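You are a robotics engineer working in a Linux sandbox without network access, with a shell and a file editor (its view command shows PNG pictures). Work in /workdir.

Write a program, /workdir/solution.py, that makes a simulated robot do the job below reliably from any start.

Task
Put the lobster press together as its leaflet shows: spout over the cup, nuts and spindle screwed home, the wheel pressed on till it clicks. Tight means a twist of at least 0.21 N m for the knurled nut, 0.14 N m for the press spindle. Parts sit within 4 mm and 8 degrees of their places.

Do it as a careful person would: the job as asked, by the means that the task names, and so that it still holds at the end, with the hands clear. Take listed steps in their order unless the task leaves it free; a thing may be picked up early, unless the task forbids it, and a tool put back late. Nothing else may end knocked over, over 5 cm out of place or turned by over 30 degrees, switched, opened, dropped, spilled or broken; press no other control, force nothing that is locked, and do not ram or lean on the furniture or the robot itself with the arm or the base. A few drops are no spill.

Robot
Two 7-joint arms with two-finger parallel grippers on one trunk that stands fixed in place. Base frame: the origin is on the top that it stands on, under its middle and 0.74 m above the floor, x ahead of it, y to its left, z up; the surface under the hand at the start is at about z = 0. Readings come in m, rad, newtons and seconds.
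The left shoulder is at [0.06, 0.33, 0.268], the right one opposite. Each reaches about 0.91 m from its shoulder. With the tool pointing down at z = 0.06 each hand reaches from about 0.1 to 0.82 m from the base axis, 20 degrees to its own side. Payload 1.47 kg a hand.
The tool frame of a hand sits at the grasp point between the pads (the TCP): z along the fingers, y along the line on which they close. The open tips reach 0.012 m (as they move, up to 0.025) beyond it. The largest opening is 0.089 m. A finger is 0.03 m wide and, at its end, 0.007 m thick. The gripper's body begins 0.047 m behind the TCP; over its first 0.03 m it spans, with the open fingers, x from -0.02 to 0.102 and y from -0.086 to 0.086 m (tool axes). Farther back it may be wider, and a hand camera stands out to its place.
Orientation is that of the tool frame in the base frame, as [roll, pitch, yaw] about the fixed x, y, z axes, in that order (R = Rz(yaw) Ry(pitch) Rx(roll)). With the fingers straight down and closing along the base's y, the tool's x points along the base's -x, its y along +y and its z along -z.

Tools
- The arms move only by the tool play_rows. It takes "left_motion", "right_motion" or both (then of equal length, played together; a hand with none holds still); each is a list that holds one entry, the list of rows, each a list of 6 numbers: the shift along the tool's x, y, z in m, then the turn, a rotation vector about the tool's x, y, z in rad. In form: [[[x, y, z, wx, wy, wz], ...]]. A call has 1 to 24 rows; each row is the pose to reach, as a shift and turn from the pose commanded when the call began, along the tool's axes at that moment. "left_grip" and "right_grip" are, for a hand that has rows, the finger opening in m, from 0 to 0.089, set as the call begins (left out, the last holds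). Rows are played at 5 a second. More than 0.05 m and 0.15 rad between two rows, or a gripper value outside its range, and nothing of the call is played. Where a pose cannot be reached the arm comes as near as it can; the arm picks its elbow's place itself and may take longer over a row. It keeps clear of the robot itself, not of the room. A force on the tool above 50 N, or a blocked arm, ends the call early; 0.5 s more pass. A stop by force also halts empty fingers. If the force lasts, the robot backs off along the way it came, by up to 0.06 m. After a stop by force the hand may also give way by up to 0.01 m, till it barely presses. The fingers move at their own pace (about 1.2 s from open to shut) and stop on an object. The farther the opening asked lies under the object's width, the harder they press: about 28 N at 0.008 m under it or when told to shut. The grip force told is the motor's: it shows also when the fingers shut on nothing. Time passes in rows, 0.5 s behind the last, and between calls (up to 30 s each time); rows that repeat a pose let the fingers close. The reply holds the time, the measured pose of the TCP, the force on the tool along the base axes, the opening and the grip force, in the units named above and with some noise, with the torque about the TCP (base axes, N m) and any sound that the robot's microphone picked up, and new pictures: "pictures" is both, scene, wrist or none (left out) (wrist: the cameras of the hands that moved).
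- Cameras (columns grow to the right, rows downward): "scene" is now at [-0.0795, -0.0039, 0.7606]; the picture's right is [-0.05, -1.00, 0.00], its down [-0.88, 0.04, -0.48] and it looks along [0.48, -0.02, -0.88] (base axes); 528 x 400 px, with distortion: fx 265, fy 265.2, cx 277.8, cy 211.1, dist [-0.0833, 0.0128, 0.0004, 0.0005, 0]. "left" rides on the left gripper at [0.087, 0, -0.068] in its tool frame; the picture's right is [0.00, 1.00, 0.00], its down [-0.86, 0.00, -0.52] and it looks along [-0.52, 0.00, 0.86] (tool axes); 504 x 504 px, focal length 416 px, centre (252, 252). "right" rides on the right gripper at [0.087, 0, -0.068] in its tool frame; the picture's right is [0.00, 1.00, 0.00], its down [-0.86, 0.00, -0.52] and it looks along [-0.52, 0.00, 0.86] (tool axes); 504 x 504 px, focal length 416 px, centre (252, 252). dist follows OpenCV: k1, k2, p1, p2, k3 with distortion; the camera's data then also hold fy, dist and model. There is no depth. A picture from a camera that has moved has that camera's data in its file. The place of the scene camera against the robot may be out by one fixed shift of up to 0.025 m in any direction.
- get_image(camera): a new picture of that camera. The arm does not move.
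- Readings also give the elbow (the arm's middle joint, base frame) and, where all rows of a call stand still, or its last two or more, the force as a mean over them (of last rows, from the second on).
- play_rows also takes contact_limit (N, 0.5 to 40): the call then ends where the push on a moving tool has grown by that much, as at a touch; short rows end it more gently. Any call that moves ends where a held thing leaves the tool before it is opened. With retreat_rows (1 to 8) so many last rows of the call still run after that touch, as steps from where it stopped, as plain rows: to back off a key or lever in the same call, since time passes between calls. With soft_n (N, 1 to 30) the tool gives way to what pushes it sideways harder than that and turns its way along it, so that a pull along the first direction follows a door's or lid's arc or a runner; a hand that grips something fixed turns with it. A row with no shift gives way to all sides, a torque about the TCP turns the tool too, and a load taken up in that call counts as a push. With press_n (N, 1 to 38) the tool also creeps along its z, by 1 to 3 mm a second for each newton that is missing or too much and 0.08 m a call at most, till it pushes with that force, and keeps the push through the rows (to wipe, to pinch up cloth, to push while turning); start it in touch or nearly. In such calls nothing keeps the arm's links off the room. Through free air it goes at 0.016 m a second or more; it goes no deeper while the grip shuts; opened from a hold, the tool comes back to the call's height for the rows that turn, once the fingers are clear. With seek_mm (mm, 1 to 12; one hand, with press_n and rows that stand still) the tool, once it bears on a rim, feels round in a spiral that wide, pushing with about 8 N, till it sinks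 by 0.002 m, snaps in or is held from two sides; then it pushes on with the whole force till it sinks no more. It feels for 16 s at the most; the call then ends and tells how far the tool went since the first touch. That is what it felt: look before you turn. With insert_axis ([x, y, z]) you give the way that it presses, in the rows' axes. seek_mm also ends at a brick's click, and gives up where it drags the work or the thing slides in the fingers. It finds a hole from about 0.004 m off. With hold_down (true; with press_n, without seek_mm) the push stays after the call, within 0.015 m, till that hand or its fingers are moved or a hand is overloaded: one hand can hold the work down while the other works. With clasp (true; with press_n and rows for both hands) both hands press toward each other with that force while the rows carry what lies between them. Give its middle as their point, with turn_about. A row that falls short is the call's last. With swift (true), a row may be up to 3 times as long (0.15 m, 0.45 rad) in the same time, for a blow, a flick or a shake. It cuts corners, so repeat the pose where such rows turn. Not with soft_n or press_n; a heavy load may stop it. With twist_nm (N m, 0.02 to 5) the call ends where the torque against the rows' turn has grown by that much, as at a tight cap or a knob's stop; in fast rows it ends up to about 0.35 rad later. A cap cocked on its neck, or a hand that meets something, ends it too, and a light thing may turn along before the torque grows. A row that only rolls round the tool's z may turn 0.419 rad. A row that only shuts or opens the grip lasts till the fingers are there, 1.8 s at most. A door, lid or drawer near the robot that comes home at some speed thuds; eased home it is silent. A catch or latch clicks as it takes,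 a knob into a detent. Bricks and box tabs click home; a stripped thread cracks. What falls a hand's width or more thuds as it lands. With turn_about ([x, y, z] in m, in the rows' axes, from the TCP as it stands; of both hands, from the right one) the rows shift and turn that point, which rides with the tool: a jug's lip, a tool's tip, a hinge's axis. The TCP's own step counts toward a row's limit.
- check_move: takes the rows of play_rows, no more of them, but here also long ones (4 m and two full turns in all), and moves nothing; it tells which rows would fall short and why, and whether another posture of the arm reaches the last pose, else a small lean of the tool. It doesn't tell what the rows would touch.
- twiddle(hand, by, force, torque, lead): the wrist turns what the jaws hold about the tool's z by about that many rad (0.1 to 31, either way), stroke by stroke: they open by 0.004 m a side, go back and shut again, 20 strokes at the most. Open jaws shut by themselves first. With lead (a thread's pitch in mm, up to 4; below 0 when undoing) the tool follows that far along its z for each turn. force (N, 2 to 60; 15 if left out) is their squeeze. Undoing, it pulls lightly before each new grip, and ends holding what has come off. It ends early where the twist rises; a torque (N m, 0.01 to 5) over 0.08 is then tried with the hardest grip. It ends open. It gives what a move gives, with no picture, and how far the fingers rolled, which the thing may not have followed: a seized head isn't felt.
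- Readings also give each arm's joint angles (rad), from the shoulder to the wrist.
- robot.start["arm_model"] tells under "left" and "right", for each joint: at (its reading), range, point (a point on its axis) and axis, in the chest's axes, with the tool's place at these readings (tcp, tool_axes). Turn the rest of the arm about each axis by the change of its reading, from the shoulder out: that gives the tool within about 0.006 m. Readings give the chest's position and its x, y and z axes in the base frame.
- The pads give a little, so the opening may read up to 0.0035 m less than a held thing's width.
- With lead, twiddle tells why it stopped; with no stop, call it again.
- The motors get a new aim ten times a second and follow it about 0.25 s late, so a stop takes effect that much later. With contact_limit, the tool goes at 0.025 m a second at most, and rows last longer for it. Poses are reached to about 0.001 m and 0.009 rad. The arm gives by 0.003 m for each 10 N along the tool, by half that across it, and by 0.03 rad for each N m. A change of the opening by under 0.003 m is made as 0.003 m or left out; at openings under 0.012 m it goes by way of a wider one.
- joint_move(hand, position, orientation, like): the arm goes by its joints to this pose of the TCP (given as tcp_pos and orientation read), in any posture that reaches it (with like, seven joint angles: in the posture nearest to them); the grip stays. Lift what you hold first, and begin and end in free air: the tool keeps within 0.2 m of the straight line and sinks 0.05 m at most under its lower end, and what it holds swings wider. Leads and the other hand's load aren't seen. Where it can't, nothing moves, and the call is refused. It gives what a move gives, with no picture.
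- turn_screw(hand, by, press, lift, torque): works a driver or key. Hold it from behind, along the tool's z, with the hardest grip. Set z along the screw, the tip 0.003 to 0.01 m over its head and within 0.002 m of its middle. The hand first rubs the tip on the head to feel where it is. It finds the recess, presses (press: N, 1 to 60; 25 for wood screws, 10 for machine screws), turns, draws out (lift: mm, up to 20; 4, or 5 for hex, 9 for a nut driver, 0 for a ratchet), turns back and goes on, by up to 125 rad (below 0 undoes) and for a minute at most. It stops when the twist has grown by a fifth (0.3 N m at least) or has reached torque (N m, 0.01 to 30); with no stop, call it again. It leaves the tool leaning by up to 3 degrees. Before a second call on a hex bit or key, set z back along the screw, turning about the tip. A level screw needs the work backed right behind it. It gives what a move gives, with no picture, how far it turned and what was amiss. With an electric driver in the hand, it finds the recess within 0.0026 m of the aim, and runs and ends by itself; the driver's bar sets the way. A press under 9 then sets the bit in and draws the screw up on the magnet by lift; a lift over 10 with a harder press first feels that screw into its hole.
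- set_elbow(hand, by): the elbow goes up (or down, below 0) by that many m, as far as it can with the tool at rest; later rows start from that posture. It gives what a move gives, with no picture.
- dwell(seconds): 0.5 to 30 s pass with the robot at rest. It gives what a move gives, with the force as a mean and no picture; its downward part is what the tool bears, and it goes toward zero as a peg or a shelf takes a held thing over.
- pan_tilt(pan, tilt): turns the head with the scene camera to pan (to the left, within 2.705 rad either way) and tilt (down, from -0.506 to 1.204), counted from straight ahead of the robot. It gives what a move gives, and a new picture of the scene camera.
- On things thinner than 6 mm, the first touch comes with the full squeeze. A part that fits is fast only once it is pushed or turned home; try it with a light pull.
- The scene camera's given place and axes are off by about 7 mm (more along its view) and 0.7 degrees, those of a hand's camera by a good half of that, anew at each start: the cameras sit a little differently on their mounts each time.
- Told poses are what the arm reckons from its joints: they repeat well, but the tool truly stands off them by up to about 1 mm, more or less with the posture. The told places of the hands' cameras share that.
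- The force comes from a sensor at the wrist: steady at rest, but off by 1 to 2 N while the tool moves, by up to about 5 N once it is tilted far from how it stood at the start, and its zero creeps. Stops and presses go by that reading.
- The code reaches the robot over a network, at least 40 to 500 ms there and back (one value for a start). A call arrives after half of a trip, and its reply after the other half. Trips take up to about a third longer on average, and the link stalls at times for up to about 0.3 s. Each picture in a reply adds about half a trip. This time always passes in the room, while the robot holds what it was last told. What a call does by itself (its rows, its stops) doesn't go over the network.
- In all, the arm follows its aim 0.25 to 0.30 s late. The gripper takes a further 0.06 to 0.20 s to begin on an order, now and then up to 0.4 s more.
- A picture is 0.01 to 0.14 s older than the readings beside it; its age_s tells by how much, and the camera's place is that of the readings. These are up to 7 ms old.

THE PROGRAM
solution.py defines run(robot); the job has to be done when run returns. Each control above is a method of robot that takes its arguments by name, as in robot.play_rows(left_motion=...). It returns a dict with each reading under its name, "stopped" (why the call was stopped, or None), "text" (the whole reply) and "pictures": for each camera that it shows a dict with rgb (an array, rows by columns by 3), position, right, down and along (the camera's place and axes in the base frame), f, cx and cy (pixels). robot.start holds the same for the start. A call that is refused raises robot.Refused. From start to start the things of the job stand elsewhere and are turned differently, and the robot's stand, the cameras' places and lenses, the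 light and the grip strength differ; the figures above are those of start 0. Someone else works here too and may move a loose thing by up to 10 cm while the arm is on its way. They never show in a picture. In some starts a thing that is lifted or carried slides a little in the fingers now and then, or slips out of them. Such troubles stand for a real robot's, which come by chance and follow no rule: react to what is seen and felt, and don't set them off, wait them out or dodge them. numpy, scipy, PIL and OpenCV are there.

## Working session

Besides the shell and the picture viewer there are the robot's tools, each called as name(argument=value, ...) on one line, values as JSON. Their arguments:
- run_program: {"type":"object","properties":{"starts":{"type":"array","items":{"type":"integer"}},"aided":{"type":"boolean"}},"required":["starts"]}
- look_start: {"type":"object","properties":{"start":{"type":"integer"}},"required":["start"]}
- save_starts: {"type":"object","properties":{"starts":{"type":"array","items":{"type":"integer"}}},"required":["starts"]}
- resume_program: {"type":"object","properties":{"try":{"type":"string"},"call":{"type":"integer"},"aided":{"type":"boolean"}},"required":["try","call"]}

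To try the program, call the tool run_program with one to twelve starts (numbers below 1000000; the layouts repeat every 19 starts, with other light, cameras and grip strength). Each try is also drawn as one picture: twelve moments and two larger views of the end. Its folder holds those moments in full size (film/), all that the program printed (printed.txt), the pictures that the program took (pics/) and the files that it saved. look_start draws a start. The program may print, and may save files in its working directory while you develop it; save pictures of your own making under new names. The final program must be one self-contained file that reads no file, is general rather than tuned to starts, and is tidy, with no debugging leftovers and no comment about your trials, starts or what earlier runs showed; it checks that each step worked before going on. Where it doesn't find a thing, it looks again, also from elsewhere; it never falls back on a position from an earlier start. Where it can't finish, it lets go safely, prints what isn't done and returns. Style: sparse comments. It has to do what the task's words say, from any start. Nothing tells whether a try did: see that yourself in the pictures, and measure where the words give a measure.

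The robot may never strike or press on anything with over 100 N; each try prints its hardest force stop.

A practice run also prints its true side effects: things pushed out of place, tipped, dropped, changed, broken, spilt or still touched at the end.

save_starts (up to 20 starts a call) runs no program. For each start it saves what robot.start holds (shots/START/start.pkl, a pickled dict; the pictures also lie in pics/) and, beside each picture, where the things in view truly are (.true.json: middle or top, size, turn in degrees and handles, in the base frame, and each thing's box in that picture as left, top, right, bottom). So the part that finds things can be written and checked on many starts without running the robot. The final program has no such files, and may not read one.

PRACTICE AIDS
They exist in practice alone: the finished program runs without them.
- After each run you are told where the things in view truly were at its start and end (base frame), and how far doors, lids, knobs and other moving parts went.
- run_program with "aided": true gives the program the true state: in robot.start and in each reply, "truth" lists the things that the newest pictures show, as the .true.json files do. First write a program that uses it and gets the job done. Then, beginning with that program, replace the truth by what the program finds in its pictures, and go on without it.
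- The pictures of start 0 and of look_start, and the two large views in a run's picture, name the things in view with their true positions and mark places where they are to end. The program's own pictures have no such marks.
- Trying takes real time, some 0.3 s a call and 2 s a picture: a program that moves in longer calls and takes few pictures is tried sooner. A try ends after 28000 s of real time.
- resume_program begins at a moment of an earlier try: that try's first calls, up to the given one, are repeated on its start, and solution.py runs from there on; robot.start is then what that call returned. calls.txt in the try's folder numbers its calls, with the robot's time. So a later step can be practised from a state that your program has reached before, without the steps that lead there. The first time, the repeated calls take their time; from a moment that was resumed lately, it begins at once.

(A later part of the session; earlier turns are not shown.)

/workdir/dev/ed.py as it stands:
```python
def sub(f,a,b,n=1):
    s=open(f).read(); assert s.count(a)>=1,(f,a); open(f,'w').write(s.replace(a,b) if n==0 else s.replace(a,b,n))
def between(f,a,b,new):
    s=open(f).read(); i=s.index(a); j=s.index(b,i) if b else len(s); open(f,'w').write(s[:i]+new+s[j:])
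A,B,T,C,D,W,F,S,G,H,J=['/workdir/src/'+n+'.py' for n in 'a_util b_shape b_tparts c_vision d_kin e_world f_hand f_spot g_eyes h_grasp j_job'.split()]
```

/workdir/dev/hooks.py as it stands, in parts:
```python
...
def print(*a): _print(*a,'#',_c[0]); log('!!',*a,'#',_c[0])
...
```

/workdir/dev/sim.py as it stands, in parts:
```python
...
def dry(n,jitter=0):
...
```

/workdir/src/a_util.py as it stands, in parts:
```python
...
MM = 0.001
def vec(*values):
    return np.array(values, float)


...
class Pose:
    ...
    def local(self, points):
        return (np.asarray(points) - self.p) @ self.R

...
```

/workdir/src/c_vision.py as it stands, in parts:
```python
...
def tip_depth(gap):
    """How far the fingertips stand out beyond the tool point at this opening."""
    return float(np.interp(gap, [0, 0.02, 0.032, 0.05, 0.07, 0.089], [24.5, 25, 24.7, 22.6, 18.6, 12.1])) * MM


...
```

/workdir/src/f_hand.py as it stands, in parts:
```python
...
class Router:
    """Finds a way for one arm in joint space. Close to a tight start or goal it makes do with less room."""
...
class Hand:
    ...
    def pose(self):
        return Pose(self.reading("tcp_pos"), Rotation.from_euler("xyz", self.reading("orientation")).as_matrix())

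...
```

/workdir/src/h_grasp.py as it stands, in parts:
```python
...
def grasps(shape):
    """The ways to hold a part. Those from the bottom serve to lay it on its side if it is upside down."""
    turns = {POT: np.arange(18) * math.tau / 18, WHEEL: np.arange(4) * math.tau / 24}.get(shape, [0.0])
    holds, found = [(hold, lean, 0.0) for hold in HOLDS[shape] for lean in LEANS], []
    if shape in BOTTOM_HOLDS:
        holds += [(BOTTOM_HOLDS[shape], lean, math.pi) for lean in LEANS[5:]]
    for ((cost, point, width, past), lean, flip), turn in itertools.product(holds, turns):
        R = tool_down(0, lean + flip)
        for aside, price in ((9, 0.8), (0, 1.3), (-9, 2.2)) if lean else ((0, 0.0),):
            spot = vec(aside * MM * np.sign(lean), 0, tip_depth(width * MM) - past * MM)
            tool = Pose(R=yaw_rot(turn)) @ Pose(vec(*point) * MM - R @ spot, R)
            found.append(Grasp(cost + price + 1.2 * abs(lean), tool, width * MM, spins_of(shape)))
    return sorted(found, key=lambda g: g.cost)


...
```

```bash
cd /workdir && cat src/f_spot.py src/g_eyes.py
```

```text
# ---------------------------------------------------------------- telling parts in pictures

LYING_STILL = vec(0.004, 0.004, 0.0007, 0.002, 0.002, 0.05)
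PROPPED = vec(0.004, 0.004, 0.004, 0.15, 0.15, 0.08)
SMALL_BRASS = (FOOT, NUT, SPINDLE)
# Flipped about this height (mm), a part looks much the same.
WAISTS = {NUT: 9.5, SPINDLE: 35.3, CUP: 15.4, POT: 32.8, BASKET: 41}


def coloured_right(view, thing):
    seen = view.shows(thing.dots) & ~thing.hides(thing.dots, view.pose.p)
    stuffs = thing.shape.stuffs
    stuff = next(s for s in ("brass", "copper", "wood", "steel") if s in stuffs)
    u, v = view.project(thing.dots[seen & (stuffs == stuff)]).round().astype(int).T
    if len(u) < 3:
        return False
    yellow, red = view.yellow[v, u], view.red[v, u]
    brass, copper = np.mean(yellow - red > 0.2), np.mean((red > 0.33) & (red > 0.7 * yellow))
    return {"brass": brass > 0.25, "copper": copper > 0.3, "wood": np.mean(yellow > 0.15) > 0.5,
            "steel": brass < 0.4 and copper < 0.5}[stuff]


def parallax(views, point):
    ways = [point - view.pose.p for view in views]
    return max((angle(a, b) for a in ways for b in ways), default=0.0)


def convincing(thing):
    return thing.score > (0.52 if thing.shape in (COLUMN, WHEEL, SPINDLE) else 0.58)


class Spotter:
    """Finds the missing parts in the pictures that it is given. One seen from a single side is only a suspect."""

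    def __init__(self, world):
        self.world, self.views, self.suspects = world, [], []

    def unexplained(self, view):
        """The pixels that no known thing accounts for."""
        lens = copy.copy(view)
        lens.free = view.free.copy()
        for thing in self.world.things():
            if thing.shape in (BASE, BOARD):
                points = thing.pose(thing.shape.edges(thing.pose.local(view.pose.p))[0])
                for u, v in view.project(points[view.shows(points)]).round().astype(int).tolist():
                    cv2.circle(lens.free, (u, v), 3, 0, -1)
            else:
                for skin in thing.shape.skins:
                    lens.blank(thing.pose(skin), 2)
        return lens.free

    def witnesses(self, thing):
        """The views that show the thing best."""
        rated = []
        for view in self.views:
            seen, distance = view.shows(thing.dots), norm(thing.middle - view.pose.p)
            if seen.mean() > 0.3 and distance < 0.7:
                for cover in [view.robot, *self.world.things()]:
                    seen[seen] = ~cover.hides(thing.dots[seen], view.pose.p)
                if seen.mean() > (0.3 if thing.shape is BOARD else 0.5):
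                    rated.append((seen.mean() / distance, view))
        views = []
        for _, view in sorted(rated, key=lambda r: -r[0]):
            if all(parallax([view, other], thing.middle) > 0.08 for other in views):
                views.append(view)
        return views[:4]

    def overlap(self, thing, but=None):
        """How deep the thing reaches into the bench or into anything known; below zero if it floats."""
        near = [t for t in self.world.things(but) if norm(t.middle - thing.middle) < t.shape.size + thing.shape.size]
        twins = [0.01 for t in near if t.shape in KIT and norm(t.middle - thing.middle) < 0.02]
        return max([-thing.dots[:, 2].min(), *(-t.distance(thing.dots).min() for t in near), *twins])

    def with_spout(self, views, body):
        turned = [body.pose @ Pose(R=yaw_rot(a)) for a in np.arange(0, math.tau, 0.07)]
        traces = ([Trace(v, POT, pose, 2, keep=lambda p: p[:, 0] > 0.048) for v in views] for pose in turned)
        support = [sum(t.weight @ (t.support(pose) - 0.3) for t in some) for some, pose in zip(traces, turned)]
        support[0] += 2
        return Thing(POT, turned[np.argmax(support)])

    def laid_flat(self, thing):
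        """The resting pose that is nearest to the thing's."""
        shape, pose = thing.shape, thing.pose
        tip = min((0, *shape.tips), key=lambda t: abs(math.radians(t) - thing.tilt))
        aside = unit(pose.axis * [1, 1, 0] + 1e-9)
        R = swing(pose.axis, math.cos(math.radians(tip)) * UP + math.sin(math.radians(tip)) * aside) @ pose.R
        pose = Pose(thing.middle - R @ shape.middle, R)
        floor = 0.0 if shape is BOARD else np.nan_to_num(self.world.floor(thing.middle[None]))[0]
        return pose.raised(floor - pose(shape.skin)[:, 2].min())

    def refine(self, views, thing, width, but=None):
        """The best pose near the given one: lying flat or, if that tells clearly more, propped on something."""
        covers, shape = self.world.things(but), thing.shape
        flat = fit(views, shape, self.laid_flat(thing), LYING_STILL, width, covers)
        level = np.ptp(np.nan_to_num(self.world.floor(flat.dots))) < 0.001
        alone = shape is COLUMN and flat.tilt < 0.1 or all(t.distance(flat.dots + 0.006 * UP).min() > 0.002 for t in covers)
        if shape is BOARD or level and alone and flat.score > 0.64:
            return flat
        starts = [flat.pose, thing.pose]
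        if shape.size < 0.04:
            starts += [flat.pose.turned(rot(0.45 * heading(a)), flat.middle).raised(0.004) for a in np.arange(6) * 1.05]
        propped = [fit(views, shape, pose, PROPPED, width, covers) for pose in starts]
        propped = max(propped, key=lambda t: t.evidence - 5000 * max(0, abs(self.overlap(t, but) + 0.001) - 0.003))
        plausible = -0.0045 < self.overlap(propped, but) < 0.0025 and propped.score > flat.score + 0.05 and propped.evidence > flat.evidence
        return propped if plausible or self.overlap(flat, but) > 0.002 else flat

    def hunches(self, view, shape, tips, centre, reach, free, count):
        """Poses that one view speaks for."""
        model = POT_BODY if shape is POT else shape
        slack = 3 if shape in (BRIDGE, BOARD) or len(tips) > 1 and shape not in SMALL_BRASS else 2
        pixel = norm(centre - view.pose.p) / view.f
        brass = cv2.blur(((view.yellow - view.red > 0.2) * free).astype(np.float32), (int(0.03 / pixel),) * 2)

        def floor(points):
            height = self.world.floor(points) * (shape is not BOARD)
            if shape in SMALL_BRASS:
                share = sample(brass, view.project(points + UP * (np.nan_to_num(height)[:, None] + 0.02))[None])[0]
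                height[share < 0.1] = np.nan
            return height

        for hunch in sweep(view, model, model.rests(tips, 3 * slack * pixel), centre, reach, free, slack, count, floor):
            if hunch.score > 0.17 and coloured_right(view, hunch) and self.overlap(hunch) < 0.009:
                loose = PROPPED if shape in (WHEEL, BRIDGE) else LYING_STILL
                found = fit([view], model, hunch.pose, loose, 4, [view.robot, *self.world.things()])
                if found.score > 0.45 and found.seen > 0.4:
                    yield Thing(shape, found.pose, found.score)

    def identify(self, view, hunch, free):
        """The best of all the readings of what lies there, judged in every view that shows it."""
        def merit(thing):
            return thing.evidence + 0.25 * abs(thing.evidence) * (thing.tilt < 0.7 and thing.shape not in SMALL_BRASS)

        views, covers = self.witnesses(hunch) or [view], self.world.things()
        rivals, place = [hunch], view.at_height(view.project(hunch.middle), 0.02)
        if hunch.shape is POT:
            rivals = [self.with_spout(views, fit(views, POT_BODY, hunch.pose, LYING_STILL, 7, covers))]
        for shape in SMALL_BRASS if hunch.shape in SMALL_BRASS else ():
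            for tip in (0, *shape.tips):
                rivals += self.hunches(view, shape, [tip], place, 0.025, free, 1)
        found = sorted((fit(views, r.shape, self.laid_flat(r), LYING_STILL, 7, covers) for r in rivals), key=merit)
        best = max((self.refine(views, t, 6) for t in found[-3:]), key=merit)
        if best.shape in WAISTS and (best.tilt > 0.7 or best.score < 0.64):
            twin = Thing(best.shape, best.pose @ Pose(2 * MM * WAISTS[best.shape] * UP, np.diag([1.0, -1, -1])))
            best = max(best, self.refine(views, self.with_spout(views, twin) if twin.shape is POT else twin, 6), key=merit)
        best.backers = [v for v, score in zip(views, best.scores) if score > 0.5]
        return best

    def wanted(self, shape):
        return self.world.board is None if shape is BOARD else self.world.missing(shape) > 0

    def study(self, view, upset=()):
        """Looks for everything that is missing; the `upset` shapes also lying down or upside down."""
        centre = view.at_height(view.centre - [0, 30], 0)
        for shape in filter(self.wanted, (BOARD, *KIT)):
            free, tried = self.unexplained(view), []
            tips = (0, *shape.tips) if shape in SMALL_BRASS or shape in upset else (0,)
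            for hunch in self.hunches(view, shape, tips, centre, 0.3, free, 4):
                if not self.wanted(shape) or self.overlap(hunch) > 0.009 or any(norm(hunch.middle - p) < 0.025 for p in tried):
                    continue
                found = self.identify(view, hunch, free)
                if not convincing(found) or self.overlap(found) > 0.005 or not self.wanted(found.shape):
                    continue
                tried.append(found.middle)
                self.suspects = [s for s in self.suspects if s.shape is not found.shape or norm(s.middle - found.middle) > 0.03]
                if parallax(found.backers, found.middle) < 0.22:
                    self.suspects.append(found)
                elif shape is BOARD:
                    self.world.board = found
                else:
                    self.world.loose.append(found)
        self.suspects = [s for s in self.suspects if self.wanted(s.shape) and self.overlap(s) < 0.005]
        view.vote_maps.clear()


# ---------------------------------------------------------------- finding things

FIRMLY_HELD = vec(0.0005, 0.0003, 0.002, 0.003, 0.003, 0.003)
LOOSELY_HELD = vec(0.003, 0.0006, 0.003, 0.01, 0.06, 0.01)
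SEATED = vec(0.001, 0.001, 0.001, 0.005, 0.005, 0.04)
FINGER_EDGES = [[(15, 46.4, 11.5), (15, 50.4, 11.5)], [(12, 44.4, 11.2), (-11, 44.4, 11.2)],
                [(-14.05, 44.4, 8.2), (-14.05, 44.4, -8.8)], [(15, 52.2, 10), (15, 52.2, -4)]]
FINGERS = Shape("fingers", [Tube([(0, 0, -60), (0, 0, -61)], 0.1)],
                [np.array(edge) * [1, side, 1] for edge in FINGER_EDGES for side in (-1, 1)], math.tau, 1)


def mount_by_fingers(views, mount):
    """Shifts the camera so that the wide-open fingers are where all the pictures show them."""
    lens = copy.copy(views[0])
    lens.pose = mount
    field = np.mean([v.field / np.sqrt(norm(v.field)[..., None] + 1e-9) for v in views], 0)
    field = cv2.GaussianBlur(field.astype(np.float32), (0, 0), 1.2)
    points, along = (np.vstack(x) for x in zip(*FINGERS.creases))
    tx, ty = unit(lens.project(points + 1e-4 * along) - lens.project(points)).T
    across, deep = np.arange(-13, 13.1, 0.5) * MM, np.arange(-12, 12.1, 1.0) * MM
    shifts = np.stack(np.meshgrid(across, across, deep), -1).reshape(-1, 3) @ mount.R.T
    scores = []
    for some in np.array_split(shifts, 16):
        found = sample(field, lens.project(points - some[:, None]))
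        scores.append(found[..., 0] @ (ty * ty - tx * tx) - found[..., 1] @ (2 * tx * ty))
    return mount.shifted(shifts[np.concatenate(scores).argmax()])


def calibrate(views, base, mount):
    """Fits the camera's mount and the base's pose together, to the fingers and the base as seen from several sides.
    Also tells how well each view agrees."""
    loose = vec(0.004, 0.004, 0.004, 0.006, 0.006, 0.006, 0.02, 0.02, 0.0005, 0.001, 0.001, 0.03)
    x = np.zeros(12)
    near = [copy.copy(v) for v in views]
    for view in near:
        view.free = view.frame

    def posed(x):
        d = x * loose
        camera = nudged(mount, vec(0, 0, 0), d[:6])
        for view, twin in zip(views, near):
            view.pose, twin.pose = view.tool @ camera, camera
        return camera, [nudged(base, base.p, d[6:])] * len(views) + [Pose()] * len(near)

    for spread in (6, 4.5, 3, 2, 1.5, 1.2, 1, 0.8, 0.7):
        pose = posed(x)[1][0]
        traces = [Trace(v, BASE, pose, math.ceil(2.2 * spread + 1), v.cover) for v in views]
        traces += [Trace(v, FINGERS, Pose(), 3) for v in near]
        slopes = [[t.shift(p) / 0.01 for t, p in zip(traces, posed(x + 0.01 * e)[1])] for e in np.eye(12)]
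        x = settle(traces, [np.stack(s, 1) for s in zip(*slopes)], x, [spread] * 3)
    camera, poses = posed(x)
    scores = np.array([t.weight @ t.support(p) / (t.weight.sum() + 2) for t, p in zip(traces, poses)])
    return camera, poses[0], np.minimum(scores[:len(views)], scores[len(views):].max())


def vantage(target, distance, yaw, lean=0.0):
    """The tool pose that puts the target in the open part of the hand camera's picture."""
    R = tool_down(yaw, lean)
    return Pose(target - R @ (CAMERA + distance * vec(-0.39, 0, 0.92)), R)


class Chart:
    """How much each spot of the bench still needs looking at."""

    def __init__(self, world, hands, near, spread):
        spots = np.stack(np.meshgrid(np.arange(-0.05, 0.9, 0.025), np.arange(-1, 1, 0.025), [0.012]), -1).reshape(-1, 3)
        spots[:, 2] += world.floor(spots)
        spots = spots[~np.isnan(spots[:, 2])]
        room = np.min([MAST.distance(spots), *(norm((spots - hand.arm.foot)[:, :2]) - 0.06 for hand in hands)], 0)
        behind = (np.abs(world.leaflet.pose.local(spots) - [0.2, 0, 0]) < [0.2, 0.21, 1]).all(1)
        self.world, self.hands, self.spots = world, hands, spots[(room > 0.015) & ~behind]
        self.need = 1 / (1 + (norm((self.spots - near)[:, :2]) / spread) ** 3)

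    def framed(self, view, points):
        inside = np.abs(view.project(points) - view.centre).max(1) < view.centre.min() - 25
        return inside & view.shows(points) & (norm(points - view.pose.p) < 0.56)

    def visible(self, view, points):
        seen = self.framed(view, points)
        for cover in [view.robot, *self.world.things()]:
            seen[seen] = ~cover.hides(points[seen], view.pose.p)
        return seen

    def mark(self, view):
        self.need[self.framed(view, self.spots)] *= 0.7
        self.need[self.visible(view, self.spots)] *= 0.1

    def outlooks(self, suspect):
        """Hands and tool poses, first those that show the suspect from a new side and the most of what is needed."""
        points, need, targets = self.spots, self.need, []
        if suspect is None:
            for spot in points[np.argsort(-need)[:500]]:
                if all(norm(spot - t) > 0.09 for t in targets):
                    targets.append(spot)
        else:
            targets = [suspect.middle + 0.05 * heading(a) for a in np.arange(4) * math.pi / 2] + [suspect.middle]
            points, need = np.vstack([points, suspect.dots[::8]]), np.r_[need, np.full(len(suspect.dots[::8]), 15.0)]
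        options = []
        for hand, target, yaw in itertools.product(self.hands, targets, np.arange(12) * math.pi / 6):
            pose = vantage(target, 0.4 if suspect is None else 0.36, yaw)
            if 0.22 < norm((pose.p - hand.arm.foot)[:2]) < 0.62 and self.world.walls(pose.p) > 0.1:
                lens = copy.copy(hand.lens)
                lens.pose = pose @ hand.mount
                if suspect is None or all(parallax([lens, v], suspect.middle) > 0.4 for v in suspect.backers):
                    shift, turn = hand.pose.gap_to(pose)
                    ease = 1 / (1 + 0.3 * shift + 0.08 * turn + 0.4 * hand.parked)
                    options.append((need[self.framed(lens, points)].sum() * ease, ease, lens, hand, pose))
        options.sort(key=lambda o: -o[0])
        trunks = self.hands[0].trunk() + self.hands[1].trunk()
        for first in range(0, min(len(options), 150), 30):
            for option in options[first:first + 30]:
                option[2].robot = trunks
            rated = sorted(options[first:first + 30], key=lambda o: -need[self.visible(o[2], points)].sum() * o[1])
            yield from (option[3:] for option in rated)


class Eyes:
    def __init__(self, link, world, hands):
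        self.link, self.world, self.hands = link, world, hands

    def overview(self, picture):
        view = View(picture, told_pose(picture))
        view.robot = self.hands[0].body() + self.hands[1].body()
        return view

    def find_press(self):
        """Finds the base and the leaflet with the head camera."""
        picture = self.link.state["pictures"]["scene"]
        for pan, tilt in ((0, 1.05), (-0.4, 1.0), (0.4, 1.0), (0, 0.8), (None, None)):
            view = self.overview(picture)
            rests = [Pose(R=yaw_rot(a)) for a in np.arange(-0.36, 0.37, 0.06)]
            hunch = sweep(view, BASE, rests, vec(0.4, 0, 0), 0.45, view.free)[0]
            if hunch.score > 0.38:
                base = fit([view], BASE, hunch.pose, vec(0.01, 0.01, 0.015, 0.005, 0.005, 0.05), 3, [view.robot])
                rests = [Pose(UP * base.pose.p[2], yaw_rot(base.pose.yaw + a)) for a in np.arange(-0.3, 0.31, 0.03)]
                hunches = sweep(view, LEAFLET, rests, base.pose((0.15, 0, 0)), 0.2, view.free, count=4)
                leaflet = max((fit([view], LEAFLET, h.pose, vec(0.01, 0.01, 0.002, 0.002, 0.002, 0.03), 3, [view.robot])
                               for h in hunches), key=lambda t: t.score)
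                if leaflet.score > 0.4:
                    for thing in (base, leaflet):
                        thing.pose = Pose(thing.pose.p * [1, 1, 0], yaw_rot(thing.pose.yaw))
                    self.world.base, self.world.leaflet = base, leaflet
                    return
            if pan is not None:
                picture = self.link.call("pan_tilt", pan=pan, tilt=tilt)["pictures"]["scene"]
        raise Setback("the press is not in sight")

    def visit(self, hand, poses):
        """Takes a picture from the first of the poses that the hand can get to."""
        outline, other = hand.outline(WIDE), hand.other.parked_body()
        roomy = (p for p in poses if self.world.clearance(outline.at(p))[0] > 0.03 and hand.strain([p], other, 1.6) < 1.6)
        for pose in itertools.islice(roomy, 3):
            hand.other.park()
            with suppress(Setback):
                hand.travel(pose, grip=WIDE)
                return hand.look()
        return None

    def calibrate(self, hand):
        """Measures the hand's camera and the base in three views, replacing any view that disagrees."""
        world, views, scores = self.world, [], [0.0]
        target, rough = world.base.pose((-0.025, 0, 0.03)), world.base.pose
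        rests = [Pose(R=yaw_rot(rough.yaw + a)) for a in (-0.04, -0.02, 0, 0.02, 0.04)]
        for _ in range(6):
            if len(views) == 3:
                views.pop(np.argmin(scores))
            free = [a for a in np.arange(0, math.tau, 0.26) if all(abs(wrap(a - v.tool.yaw)) > 1.4 for v in views)]
            free.sort(key=lambda a: abs(wrap(a - hand.pose.yaw)))
            views += filter(None, [self.visit(hand, [vantage(target, d, a + math.pi) for a in free for d in (0.4, 0.46)])])
            if len(views) < 2:
                continue
            mount = mount_by_fingers(views, hand.mount)
            for view in views:
                view.mount_on(view.tool, mount, view.gap)
                view.cover = [view.robot, world.leaflet]
            found = [sweep(v, BASE, rests, rough.p, 0.07, v.free, slack=4)[0].pose.p for v in views]
            mount, site, scores = calibrate(views, Pose(np.median(found, 0), rough.R), mount)
            log("  calibrate", hand.name, scores, site.p)
            if len(views) == 3 and min(scores) > 0.72:
                break
        if np.median(scores) < 0.55:
            raise Setback("the press doesn't look as expected")
        hand.mount, hand.site, hand.lens = mount, site, views[0]
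        level = Pose(site.p * [1, 1, 0], yaw_rot(site.yaw))
        world.leaflet.pose = level @ rough.inv() @ world.leaflet.pose
        world.base.pose, world.doubt = level, 0.0
        return views

    def search(self, near, spread, views=(), upset=(), limit=16):
        """Looks over the bench, from `near` outward, until nothing is missing."""
        spotter, chart, checked = Spotter(self.world), Chart(self.world, self.hands, near, spread), []
        spotter.views = list(views)
        for view in views:
            chart.mark(view)
            spotter.study(view, upset)
        for _ in range(limit):
            if not any(map(spotter.wanted, (BOARD, *KIT))):
                return
            suspect = max((s for s in spotter.suspects if sum(norm(s.middle - p) < 0.03 for p in checked) < 2),
                          key=lambda s: s.score, default=None)
            if suspect is not None:
                checked.append(suspect.middle)
            views = (self.visit(hand, [pose]) for hand, pose in chart.outlooks(suspect))
            view = next((v for v in views if v is not None), None)
            if view is not None:
                chart.mark(view)
                spotter.views.append(view)
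                spotter.study(view, upset)

    def confirm(self, part, view):
        """Measures a loose part anew from close by; False if it is no longer there."""
        spotter, shape, views = Spotter(self.world), part.shape, [*part.close_views[-3:], view]
        starts = [part]
        if len(views) == 1:
            rest = part.pose.shifted(-part.middle * [1, 1, 0])
            starts += sweep(view, shape, [rest], part.middle, 0.025, view.free, slack=3, count=1)
        found = max((spotter.refine(views, t, 6 if len(views) == 1 else 3, part) for t in starts), key=lambda t: t.evidence)
        if shape is POT:
            found = spotter.refine(views, spotter.with_spout(views, found), 3, part)
        log("   confirm", (found.middle - part.middle) * 1000, found.score, found.scores, found.tilt, found.seen, view.n)
        if min(found.score, found.scores[-1] + 0.05) < 0.48 or not coloured_right(view, found):
            return False
        part.pose, part.close_views = found.pose, views
        return True

    def check_hold(self, hand):
        """Measures how the held part sits between the pads: it may have sunk, or also turned."""
        view, shape, tool = hand.look(), hand.held.shape, hand.pose
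        expected, pinch, plumb = tool @ hand.held.pose, tool((0, 0, 0.017)), swing(tool.axis, -UP) @ tool.R
        sunk = max((fit([view], shape, expected.raised(-dz), FIRMLY_HELD, 3, frame=plumb, about=pinch)
                    for dz in (0, 0.003, 0.006)), key=lambda t: t.evidence)
        shifts = np.stack(np.meshgrid(np.arange(-14, 15), [0], np.arange(-14, 23)), -1).reshape(-1, 3) * MM @ tool.R.T
        hunches = []
        for tip in np.arange(-10, 11) * 0.03 if sunk.score < 0.58 else ():
            pose = expected.turned(rot(tip * tool.R[:, 1]), pinch)
            score = scan(view, view.votes(3) * view.free, pose, [x[::2] for x in shape.edges(pose.local(view.pose.p))], shifts)
            hunches.append(Thing(shape, pose.shifted(shifts[score.argmax()]), score.max()))
        starts = [sunk, *sorted(hunches, key=lambda t: -t.score)[:4]]
        slid = max((fit([view], shape, t.pose, LOOSELY_HELD, 5, frame=tool.R, about=pinch) for t in starts),
                   key=lambda t: t.evidence)
        for f in (sunk, slid):
            d = tool.inv() @ f.pose
            log("   inhand", (d(shape.middle) - hand.held.middle) * 1000, rotvec(d.R @ hand.held.pose.R.T) * 1000, f.score, f.evidence, view.n)
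        found = slid if slid.score > max(sunk.score + 0.07, 0.55) and slid.evidence > sunk.evidence else sunk
        hand.held.pose = tool.inv() @ found.pose

    def inspect(self, hand, shape, place):
        """The part that should sit at the place, as it shows from where the hand is or else from two more sides."""
        goal, covers, views = hand.site @ place, self.world.things(), []
        for turn in (None, 2.1, -2.1):
            if turn is None:
                views.append(hand.look())
            else:
                yaws = views[0].tool.yaw + math.pi + turn + vec(0, 0.5, -0.5, 1, -1)
                views += filter(None, [self.visit(hand, [vantage(goal(shape.middle), d, a) for a in yaws for d in (0.25, 0.36)])])
            covers = [t for t in covers if t.pose.gap_to(goal)[0] > 0.02 or t.shape is not shape]
            seated = fit(views, shape, goal, SEATED, 4, covers)
            log("   inspect", (seated.pose.p - goal.p) * 1000, seated.pose.gap_to(goal)[1], seated.score, seated.seen, views[-1].n)
            if seated.score > 0.55:
                return seated
        starts = [goal.raised(dz) for dz in (0, 0.005, 0.01)]
        return max((fit(views, shape, pose, PROPPED, 8, covers) for pose in starts), key=lambda t: t.evidence)
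```

```bash
cd /workdir && cat src/c_vision.py dev/data.py dev/resurvey.py tmp/t22.py tmp/v.py; ls runs | tail -30
```

```text
# ---------------------------------------------------------------- pictures

def tip_depth(gap):
    """How far the fingertips stand out beyond the tool point at this opening."""
    return float(np.interp(gap, [0, 0.02, 0.032, 0.05, 0.07, 0.089], [24.5, 25, 24.7, 22.6, 18.6, 12.1])) * MM


def finger_blocks(gap):
    half, tip = gap / 2 / MM, tip_depth(gap) / MM
    sizes = [((-15, half, tip - 42), (15.5, half + 7.8, tip)),
             ((-8, half + 6, tip - 45), (8, half + 13, tip - 10)),
             ((-15, half + 2, tip - 75), (15, half + 21, tip - 39)),
             ((-8, half + 15, tip - 80), (8, half + 45, tip - 46))]
    return [Block(low, high, frame=Pose(R=np.diag([1.0, side, 1.0]))) for side in (-1, 1) for low, high in sizes]


def told_pose(picture):
    return Pose(picture["position"], np.array([picture[k] for k in ("right", "down", "along")]).T)


def sample(image, uv):
    uv = uv.astype(np.float32)
    return cv2.remap(image, uv[..., 0], uv[..., 1], cv2.INTER_CUBIC, borderMode=cv2.BORDER_REPLICATE)


class View:
    """A picture with its camera's pose, its edge field and its colour classes."""

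    def __init__(self, picture, pose):
        self.rgb, self.f, self.pose = np.ascontiguousarray(picture["rgb"]), picture["f"], pose
        self.centre = vec(picture["cx"], picture["cy"]) - 0.5
        self.frame = np.ones(self.rgb.shape[:2], np.uint8)
        if "dist" in picture:
            self.straighten(picture)
        self.frame[:3] = self.frame[-3:] = self.frame[:, :3] = self.frame[:, -3:] = 0
        self.free, self.vote_maps, self.tool, self.gap = self.frame, {}, None, None
        self.analyse()

    def mount_on(self, tool, mount, gap):
        self.tool, self.gap, self.pose, self.free = tool, gap, tool @ mount, self.frame.copy()
        for block in finger_blocks(gap):
            self.blank(tool(block.corners()), 3)

    def straighten(self, picture):
        lens = np.array([[self.f, 0, self.centre[0]], [0, picture.get("fy", self.f), self.centre[1]], [0, 0, 1]])
        self.f, self.centre = self.f * 1.4, self.centre * 1.5
        plain = np.array([[self.f, 0, self.centre[0]], [0, self.f, self.centre[1]], [0, 0, 1]])
        size = tuple(int(1.5 * n) for n in self.rgb.shape[1::-1])
        maps = cv2.initUndistortRectifyMap(lens, np.array(picture["dist"], float), None, plain, size, cv2.CV_32FC1)
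        self.rgb = cv2.remap(self.rgb, *maps, cv2.INTER_CUBIC, borderMode=cv2.BORDER_REPLICATE)
        self.frame = cv2.remap(self.frame, *maps, cv2.INTER_NEAREST)

    def blank(self, points, margin):
        """Leaves out the part of the picture that a convex body covers."""
        ahead = points[self.pose.local(points)[:, 2] > 0.02]
        if len(ahead) > 2:
            hull = cv2.convexHull(self.project(ahead).round().astype(np.int32))
            cv2.fillConvexPoly(self.free, hull, 0)
            cv2.polylines(self.free, [hull], True, 0, 2 * margin)

    def analyse(self):
        image = cv2.GaussianBlur(self.rgb.astype(np.float32), (0, 0), 0.8)
        light = image.mean(2)
        plain = (np.ptp(image, axis=2) < 0.22 * light) & (light > 50) & (light < 235)
        if plain.sum() > 500:
            white = np.median(image[plain] / light[plain, None], 0)
            image = image / white
        red, green, blue = image.transpose(2, 0, 1)
        self.field = np.zeros(light.shape + (2,), np.float32)
        for layer in (light, 0.5 * (red + green) - blue, red - green):
            layer = layer - 0.7 * cv2.GaussianBlur(layer, (0, 0), 4)
            gx, gy = (cv2.Scharr(layer, cv2.CV_32F, *d, scale=1 / 32) for d in ((1, 0), (0, 1)))
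            self.field += np.dstack([gx * gx - gy * gy, 2 * gx * gy])
        self.field /= (cv2.GaussianBlur(light, (0, 0), 10)[..., None] + 60) ** 2
        self.grain = max(0.006, 2.6 * math.sqrt(np.percentile(norm(self.field)[self.free > 0], 35)))
        self.yellow, self.red = np.log((green + 8) / (blue + 8)), np.log((red + 8) / (green + 8))

    def votes(self, slack):
        """For eight edge directions, how much each pixel speaks for such an edge within `slack` pixels."""
        if slack not in self.vote_maps:
            energy = norm(self.field)
            ridge = energy >= 0.75 * cv2.dilate(energy, np.ones((3, 3)))
            disc = cv2.getStructuringElement(cv2.MORPH_ELLIPSE, (2 * slack + 1,) * 2)
            maps = []
            for a in np.arange(8) * math.pi / 4:
                agreement = np.maximum(self.field @ np.float32([math.cos(a), math.sin(a)]) / (energy + 1e-12), 0)
                near = cv2.dilate(ridge * agreement ** 3 * energy / (energy + np.float32(self.grain ** 2)), disc)
                near = cv2.GaussianBlur(near, (0, 0), 0.5 * slack)
                maps.append(near - 0.12 - 0.6 * cv2.blur(near, (41, 41)))
            self.vote_maps[slack] = np.array(maps, np.float32)
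        return self.vote_maps[slack]

    def project(self, points):
        d = self.pose.local(points)
        return self.centre + self.f * d[..., :2] / np.maximum(d[..., 2:], 0.01)

    def ray(self, uv):
        uv = (np.asarray(uv, float) - self.centre) / self.f
        return np.concatenate([uv, np.ones_like(uv[..., :1])], -1) @ self.pose.R.T

    def at_height(self, uv, z):
        way = self.ray(uv)
        return self.pose.p + way * ((z - self.pose.p[2]) / np.minimum(way[..., 2:], -0.05))

    def shows(self, points):
        u, v = np.moveaxis(self.project(points).round().astype(int), -1, 0)
        rows, columns = self.free.shape
        return self.free[np.clip(v, 0, rows - 1), np.clip(u, 0, columns - 1)] > 0


class Trace:
    """A shape's visible edges in one view, with the picture's edges that lie across each."""

    def __init__(self, view, shape, pose, width, others=(), keep=None):
        points, along = shape.edges(pose.local(view.pose.p))
        if keep is not None:
            points, along = points[keep(points)], along[keep(points)]
        self.view, self.total = view, len(points)
        seen = view.shows(pose(points))
        for other in others:
            seen[seen] = ~other.hides(pose(points[seen]), view.pose.p)
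        self.points, along = points[seen], along[seen]
        self.uv = view.project(pose(self.points))
        tangent = view.project(pose(self.points + along * 1e-4)) - self.uv
        self.weight = np.minimum(norm(tangent) / 1e-4 * shape.step / 3, 1.0)
        tangent = unit(tangent)
        self.normal = tangent[:, ::-1] * [-1, 1]
        s = np.arange(-width - 0.5, width + 0.6, 0.5)
        self.offset = self.strength = np.zeros((0, len(s) - 2))
        if not seen.any():
            return
        across = self.uv[:, None] + s[:, None] * self.normal[:, None]
        field = sum(sample(view.field, across + t * tangent[:, None]) for t in (-1.2, 0, 1.2)) / 3
        nx, ny = self.normal.T
        energy = np.maximum(field[..., 0] * (nx * nx - ny * ny)[:, None] + field[..., 1] * (2 * nx * ny)[:, None], 0)
        before, here, after = energy[:, :-2], energy[:, 1:-1], energy[:, 2:]
        peak = (here > before) & (here >= after)
        self.offset = s[1:-1] + 0.25 * peak * (before - after) / np.minimum(before - 2 * here + after, -1e-12)
        halo = 0.2 * (cv2.dilate(here, np.ones((1, 17))) - here)
        self.strength = peak * here / (here + halo + view.grain ** 2)

    def shift(self, pose):
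        return np.einsum("ij,ij->i", self.view.project(pose(self.points)) - self.uv, self.normal)

    def pull(self, shift, spread):
        """How far each edge point should move, and how much that counts."""
        d = self.offset - shift[:, None]
        w = self.strength ** 2 * np.exp(-0.5 * (d / spread) ** 2)
        total = w.sum(1) + 1e-9
        return (w * d).sum(1) / total, self.weight * total / (total + 0.25)

    def support(self, pose):
        d = self.offset - self.shift(pose)[:, None]
        return (self.strength * np.exp(-0.5 * (d / 0.9) ** 2)).max(1, initial=0)


def nudged(pose, about, x):
    """The pose moved by x[:3] and turned by x[3:] about a point."""
    return pose.turned(rot(x[3:]), about).shifted(x[:3])


def settle(traces, slopes, start, spreads):
    """Robust least squares for unknowns with a unit prior, given how each trace shifts with them."""
    x = start.copy()
    for spread in spreads:
        H, g = np.eye(len(x)), -x
        for trace, J in zip(traces, slopes):
            d, w = trace.pull(J @ (x - start), spread)
            w = w * 0.25 / spread ** 2
            H, g = H + (J.T * w) @ J, g + J.T @ (w * d)
        x = x + np.linalg.solve(H, g)
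    return x


def fit(views, shape, pose, loose, width=5.0, others=(), frame=np.eye(3), keep=None, about=None):
    """Lays a shape on the edges in the views; `loose` is the expected error in the frame's six directions."""
    about = pose(shape.middle) if about is None else about
    basis = np.kron(np.eye(2), frame) * loose
    x = np.zeros(6)
    for spreads in ([0.6 * width, 0.45 * width, 0.3 * width], [0.35 * width, 1.5, 1.2], [1.0, 0.8, 0.8]):
        now = nudged(pose, about, basis @ x)
        traces = [Trace(v, shape, now, math.ceil(2.2 * spreads[0] + 1), others, keep) for v in views]
        probes = [nudged(pose, about, basis @ (x + 0.01 * e)) for e in np.eye(6)]
        slopes = [np.stack([t.shift(p) for p in probes], 1) / 0.01 for t in traces]
        x = settle(traces, slopes, x, np.repeat(spreads, 2))
    thing = Thing(shape, nudged(pose, about, basis @ x))
    weights, supports = np.array([(t.weight.sum(), t.weight @ t.support(thing.pose)) for t in traces]).T
    thing.score, thing.scores = supports.sum() / (weights.sum() + 2), supports / (weights + 2)
    thing.evidence = (supports - 0.45 * weights).sum()
    if shape.telltale:
        marks = np.concatenate([t.support(thing.pose)[shape.telltale(t.points)] for t in traces])
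        if len(marks) > 5:
            thing.score = min(thing.score, 0.15 + marks.sum() / (len(marks) + 2))
    thing.seen = sum(len(t.points) for t in traces) / max(1, sum(t.total for t in traces))
    return thing


def scan(view, votes, pose, edges, shifts):
    """For each shift of the posed edges, how much the votes speak for them."""
    points, along = edges
    _, rows, columns = votes.shape
    tangent = view.project(pose(points + 1e-3 * along)) - view.project(pose(points))
    weight = np.minimum(norm(tangent) / (norm(tangent).max() * 0.7), 1).astype(np.float32)
    layer = np.round(np.arctan2(tangent[:, 0], -tangent[:, 1]) * 8 / math.pi).astype(np.int32) % 8
    x, y, z = (shifts @ view.pose.R).astype(np.float32).T[:, :, None] + view.pose.local(pose(points)).astype(np.float32).T[:, None]
    scale = view.f / np.maximum(z, 0.01)
    u = np.clip(x * scale + float(view.centre[0] + 0.5), 0, columns - 1).astype(np.int32)
    v = np.clip(y * scale + float(view.centre[1] + 0.5), 0, rows - 1).astype(np.int32)
    return votes.ravel()[(layer * rows + v) * columns + u] @ weight / weight.sum()


def sweep(view, shape, rests, centre, reach, free, slack=2, count=3, floor=None):
    """Slides a shape over the bench in each resting pose; gives the poses with the most edges behind them."""
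    votes = view.votes(slack) * free
    cell = 1.1 * slack * norm(view.pose.p - centre) / view.f
    side = min(40, math.ceil(2 * reach / cell))
    spread = (np.arange(side) - (side - 1) / 2) * cell
    square = np.stack(np.meshgrid(spread, spread, [0.0]), -1).reshape(-1, 3)
    tiles = math.ceil(2 * reach / (side * cell) - 0.01)
    found = []
    for i in np.ndindex(tiles, tiles):
        middle = centre * [1, 1, 0] + vec(*(np.array(i) - (tiles - 1) / 2), 0) * side * cell
        tile = square + UP * (floor(middle + square)[:, None] if floor else 0)
        tile = tile[~np.isnan(tile[:, 2])]
        if not view.shows(middle + tile + rests[0](shape.middle)).any():
            continue
        for rest in rests:
            pose = rest.shifted(middle)
            score = scan(view, votes, pose, shape.sketch(pose.local(view.pose.p)), tile)
            for _ in range(2):
                best = score.argmax()
                found.append((float(score[best]), pose, tile[best]))
                score[norm(tile - tile[best]) < 0.015] = -1
    kept = []
    for score, pose, shift in sorted(found, key=lambda f: -f[0]):
        thing = Thing(shape, pose.shifted(shift), score)
        if all(norm(thing.middle - k.middle) > 0.015 for k in kept):
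            kept.append(thing)
        if len(kept) == count:
            break
    return kept
exec(open('/workdir/dev/all.py').read()); exec(open('/workdir/dev/pnp.py').read()); exec(open('/workdir/dev/offline.py').read()); exec(open('/workdir/dev/aid.py').read())
def dataset(run,snapf=None):
    """job (restored), views, truth dicts"""
    d=f'/workdir/runs/{run}'; n=int(run.split('start')[1])
    job,more=offline(snapf or sorted(glob.glob(d+'/s*.pkl'))[0],n%19); views=[]; truth={}
    H={h.name:h for h in job.hands}
    for f in sorted(glob.glob(d+'/v*.pkl')):
        c=pk(f); h=H[c['hand']]; job.link.state.update(c['state']); job.link.state['pictures']={h.name:c}
        v=View(c,h.pose@h.mount); v.mount_on(h.pose,h.mount,h.gap); v.hand=h.name; v.n=int(f[-7:-4]); v.state=c['state']; v.held=c.get('held'); v.truth=c.get('truth')
        v.robot=h.other.body()+Balls(h.arm.balls(h.q[None])[:,TRUNK_BALLS],h.arm.radii[TRUNK_BALLS]); views.append(v)
        for t in c.get('truth') or []:
            if t['name'] in TN: truth[(t['name'],tuple(t['centre']))]=t
    return job,views,list(truth.values())
def tcentre(t):
    p=vec(*t['centre'])
    if TN[t['name']] is POT: p-=0.015*heading(math.radians(t['yaw'])-math.pi/2)
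    return p
SURVEYS=['016_start1','016_start2']+[f'017_start{i}' for i in (24,25,28,31,32,35)]
# replays the survey of runs: resurvey.py run...
exec(open('/workdir/dev/data.py').read())
def report(f,truth):
    m=f.middle if f.shape is not POT else f.pose((0,0,.033))
    near=min(truth,key=lambda t:norm(tcentre(t)-m)+((TN[t['name']] is BOARD)!=(f.shape is BOARD))); d=tcentre(near)-m
    ok=TN[near['name']] is f.shape and norm(d)<0.0045 and abs(math.degrees(f.tilt)-near['tilt'])<5
    return '' if ok and f.score>0.62 else f"{f.shape.name} {f.score:.2f}"+('; ' if ok else f" BAD tilt {math.degrees(f.tilt):.0f}/{near['tilt']} {(d*1000).round(1)} {near['name']}; ")
def survey_of(run):
    d='/workdir/runs/'+run; first=int(sorted(glob.glob(d+'/s[0-9]*.pkl'))[0][-7:-4]); n=int(run.split('start')[1])
    job,more=offline(d+f'/s{first:03d}.pkl',n%19); views=[]; truth={}; H={h.name:h for h in job.hands}
    for f in sorted(glob.glob(d+'/v*.pkl')):
        c=pk(f); h=H[c['hand']]
        if c['call']>first: break
        job.link.state.update(c['state']); v=View(c,h.pose@h.mount); v.mount_on(h.pose,h.mount,h.gap); v.n=int(f[-7:-4]); v.robot=h.other.body()+h.trunk(); views.append(v)
        for t in c.get('truth') or []:
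            if t['name'] in TN: truth[(t['name'],tuple(t['centre']))]=t
    job.world.loose=[]; job.world.board=None
    return job,views,list(truth.values())
def replay(run):
    job,views,truth=survey_of(run); w=job.world; sp=Spotter(w); t0=time.process_time(); sp.views=views[:6]
    for k,v in enumerate(views):
        if k>=6: sp.views.append(v)
        sp.study(v)
    print(run,len(views),''.join(report(t,truth) for t in [w.board]+w.loose),'missing',[s.name for s in KIT if w.missing(s)],[report(s,truth) or s.shape.name for s in sp.suspects],f'{time.process_time()-t0:.0f}s',flush=True)
    return job,views,truth,sp
for run in sys.argv[1:]: replay(run)
import sys; args=sys.argv[1:]; sys.argv=sys.argv[:1]
exec(open('dev/sim.py').read())
job,_=setup(2); w=job.world; P=job.planner
p=next(t for t in w.loose if t.shape is NUT and w.base.pose.local(t.middle)[0]>0.05)
print('leaflet',w.base.pose.local(w.leaflet.pose.p),w.leaflet.pose.yaw)
for g in grasps(NUT):
    if angle(g.tool.axis,-UP)>1.2: continue
    op=g.width+0.0064; balls=gripper_balls(op); sink=tip_depth(g.width)-tip_depth(op); best=None
    for s in g.spins:
        t=g.on(p.pose,s); B=balls.at(*(backed(t,d) for d in (-sink,0.015,0.03,0.06,0.1)))
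        r={th.shape.name:(th.distance(B.centres)-B.radii).min() for th in w.things(p) if norm(th.middle-p.middle)<0.4}
        k=min(r,key=r.get)
        if best is None or r[k]>best[0]: best=(r[k],k,s,sorted((round(v*1000,1),n) for n,v in r.items())[:3])
    if best[0]>-0.004: print(round(g.cost,2),round(angle(g.tool.axis,-UP),2),round(best[2],2),best[3])
# usage: v.py run n1 n2 ... : shows views with the held part (as planned) overlaid
exec(open('dev/data.py').read())
S={s.name:s for s in KIT}
def getview(run,n):
    c=pk(f'runs/{run}/v{n:03d}.pkl'); s=c['state']; hand=c['hand']
    tool=Pose(s[hand+'_tcp_pos'],Rotation.from_euler('xyz',s[hand+'_orientation']).as_matrix()); mount=Pose(*c['mount'])
    v=View(c,tool@mount); v.mount_on(tool,mount,s[hand+'_finger_gap']); v.n=n; v.truth=c.get('truth'); v.state=s; v.hand=hand
    v.held=c.get('held') and Thing(S[c['held'][0]],tool@Pose(*c['held'][1:])); v.cover=[]
    return v
if __name__=='__main__' and len(sys.argv)>2:
    ims=[]
    for n in sys.argv[2:]:
        v=getview(sys.argv[1],int(n)); im=overlay(v,[v.held] if v.held else [],sc=1.0); cv2.putText(im,n,(3,14),0,0.5,(0,255,255),1); ims.append(im)
    montage(ims,min(3,len(ims)))
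014_start0
015_start0
016_start1
016_start2
017_start24
017_start25
017_start28
017_start31
017_start32
017_start35
018_start0
019_start0
019_start3
020_start0
021_start1
021_start12
021_start13
021_start15
021_start16
021_start2
021_start4
021_start5
021_start8
021_start9
022_start13
023_start12
023_start16
023_start5
023_start8
023_start9
```

```bash
cd /workdir && cp -r src tmp/src_bak4 && python - <<'E'
exec(open('dev/ed.py').read())
sub(H,"""        for aside, price in ((9, 0.8), (0, 1.3), (-9, 2.2)) if lean else ((0, 0.0),):
            spot = vec(aside * MM * np.sign(lean), 0, tip_depth(width * MM) - past * MM)
""","""        upright = ((0, 0.0), (8, 1.2), (-8, 1.2)) if shape.period == 0 and width > 10 else ((0, 0.0),)
        for aside, price in ((9, 0.8), (0, 1.3), (-9, 2.2)) if lean else upright:
            spot = vec(aside * MM * np.sign(lean or 1), 0, tip_depth(width * MM) - past * MM)
""")
E
(timeout 500 python dev/sim.py 2 8 > tmp/o1.txt 2>&1 &) ; timeout 500 python dev/sim.py 12 9; sleep 5; cat tmp/o1.txt
```

```text
12 0 cup l2.6 l0.6; pot r1.0 <rrt 0.1s 3>; bask l0.6; ram l2.1 l0.6; foot r3.4 l0.8 <rrt 0.3s 3>; foot r5.0 l0.6 SHORT; colu r0.4 <rrt 0.1s 3>; colu r0.5; brid r3.3 l0.6 <rrt 0.1s 3>; nut l1.3 <rrt 0.2s 3>; nut r2.5 l0.6; spin r0.2; whee r0.2; 44 163 21.0 cpu 29
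9 0 [early foot l5.1] cup r1.8 <rrt 0.1s 3> <rrt 0.1s 3>; pot l0.4; bask r1.6; ram l1.4; foot l3.5 l0.6; foot l3.6 l0.6; colu r0.3 <rrt 0.2s 3>; colu r0.2; brid l2.3 l0.3 <rrt 0.1s 3> <rrt 0.1s 3>; nut l1.0 <rrt 0.2s 3>; nut r1.8 <rrt 0.1s 3>; spin r2.3 l0.8 <rrt 0.1s 3>; whee r0.2; 49 175 25.6 cpu 26
2 0 [early nut r2.0] cup l2.4 l0.6; pot l0.3; bask r1.0; ram l0.4; foot l3.4 l0.8; foot r0.8 STAGE foot r3.3 l0.6 <rrt 0.1s 3> 9s; colu r0.2 <rrt 0.1s 3>; colu r0.2; brid r2.5 l0.6 <rrt 0.1s 3>; nut r0.1 <rrt 0.2s 3>; nut r0.0 <rrt 0.2s 3>; spin r2.2 l0.6; whee r0.2; 47 184 22.4 cpu 31
8 0 [early foot l3.1] cup l2.8 l0.6 6s; pot l0.8 <rrt 0.2s 4>; bask l0.7; ram l1.9 l0.6; foot l3.2 l0.6 <rrt 0.1s 3>; foot l3.3 l0.6 <rrt 0.1s 4>; colu l0.4 <rrt 0.1s 3>; colu r0.3; brid r3.9 l0.8 <rrt 0.3s 3>; nut r0.5; nut l0.8 <rrt 1.2s None> FAIL nut there is no clear way for the arm 33 131 15.8 cpu 24
```

```bash
cd /workdir && cat tmp/t16.py; cat > tmp/t23.py <<'E'
import sys; args=sys.argv[1:]; sys.argv=sys.argv[:1]
exec(open('dev/sim.py').read())
import traceback
_find=Router.find
def f2(self,arr):
    try: return _find(self,arr)
    except Setback:
        traceback.print_stack(limit=5)
        np.set_printoptions(precision=3,suppress=True,linewidth=150)
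        print(self.hand.name,'held',self.hand.held and self.hand.held.shape.name,'other parked',self.hand.other.parked,self.hand.other.pose.p)
        for q,p,m in zip(self.ends,self.places,self.allowed): print(q,self.world.base.pose.local(p),m)
        raise
Router.find=f2
dry(*map(int,args[0].split('.')))
E
timeout 500 python tmp/t23.py 8
```

```text
import sys; args=sys.argv[1:]; sys.argv=sys.argv[:1]
exec(open('dev/sim.py').read())
_f=Router.find
def find(self,arr):
    try: return _f(self,arr)
    except Setback:
        np.set_printoptions(linewidth=200,suppress=True,precision=3)
        print('start',self.hand.name,self.hand.held and self.hand.held.shape.name,'base',self.world.base.pose.p)
        for q,p,m in zip(self.ends,self.places,self.allowed): print(q.round(2),p,m*1000,self.arm.tool(q).axis)
        raise
Router.find=find
for a in args: dry(*map(int,a.split('.')))
left held None other parked True [ 0.479 -0.3    0.41 ]
[-0.483 -0.161 -0.     1.693 -0.     1.61  -2.025] [0.097 0.42  0.41 ] [0.026 0.016 0.26  0.429 0.033]
[-0.483 -0.085 -0.     1.43  -0.     1.797 -2.025] [0.097 0.42  0.47 ] [0.026 0.016 0.32  0.429 0.033]
[-0.483  0.142 -0.     0.875 -0.     2.125 -2.025] [0.097 0.42  0.55 ] [0.026 0.016 0.4   0.429 0.033]
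[-0.483  0.315 -0.     0.525 -0.     2.302 -2.025] [0.097 0.42  0.57 ] [0.026 0.016 0.42  0.429 0.033]
[ 1.251  0.927  0.     0.86  -0.     1.355 -0.314] [-0.058 -0.433  0.158] [0.026 0.008 0.007 0.435 0.033]
[ 1.251  1.016  0.     0.528 -0.     1.598 -0.314] [-0.058 -0.433  0.218] [0.017 0.008 0.067 0.435 0.033]
[ 1.06   0.963  0.428  0.85  -0.354  1.386 -0.182] [-0.058 -0.433  0.158] [0.026 0.008 0.007 0.435 0.033]
[ 1.141  1.042  0.41   0.513 -0.352  1.622 -0.226] [-0.058 -0.433  0.218] [0.009 0.008 0.067 0.435 0.033]
[ 0.911  1.066  0.849  0.824 -0.721  1.475 -0.066] [-0.058 -0.433  0.158] [0.017 0.008 0.007 0.435 0.033]
[ 1.069  1.112  0.814  0.466 -0.716  1.69  -0.159] [-0.058 -0.433  0.218] [0.002 0.008 0.067 0.435 0.033]
8 0 [early foot l3.1] cup l2.8 l0.6 6s; pot l0.8 <rrt 0.2s 4>; bask l0.7; ram l1.9 l0.6; foot l3.2 l0.6 <rrt 0.1s 3>; foot l3.3 l0.6 <rrt 0.1s 4>; colu l0.4 <rrt 0.1s 3>; colu r0.3; brid r3.9 l0.8 <rrt 0.3s 3>; nut r0.5; nut l0.8 <rrt 1.2s None> FAIL nut there is no clear way for the arm 33 131 15.8 cpu 24  File "<string>", line 55, in carry
  File "<string>", line 70, in _travel2
  File "/workdir/src/f_hand.py", line 295, in travel
    self.go(list(itertools.islice(self.arrivals([goal, *onward]), 3)), max(grip or 0.0, self.gap))
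  File "/workdir/src/f_hand.py", line 285, in go
    rise, way = Router(self, gap, spare).find(arrivals)
  File "/workdir/tmp/t23.py", line 8, in f2
    traceback.print_stack(limit=5)
```

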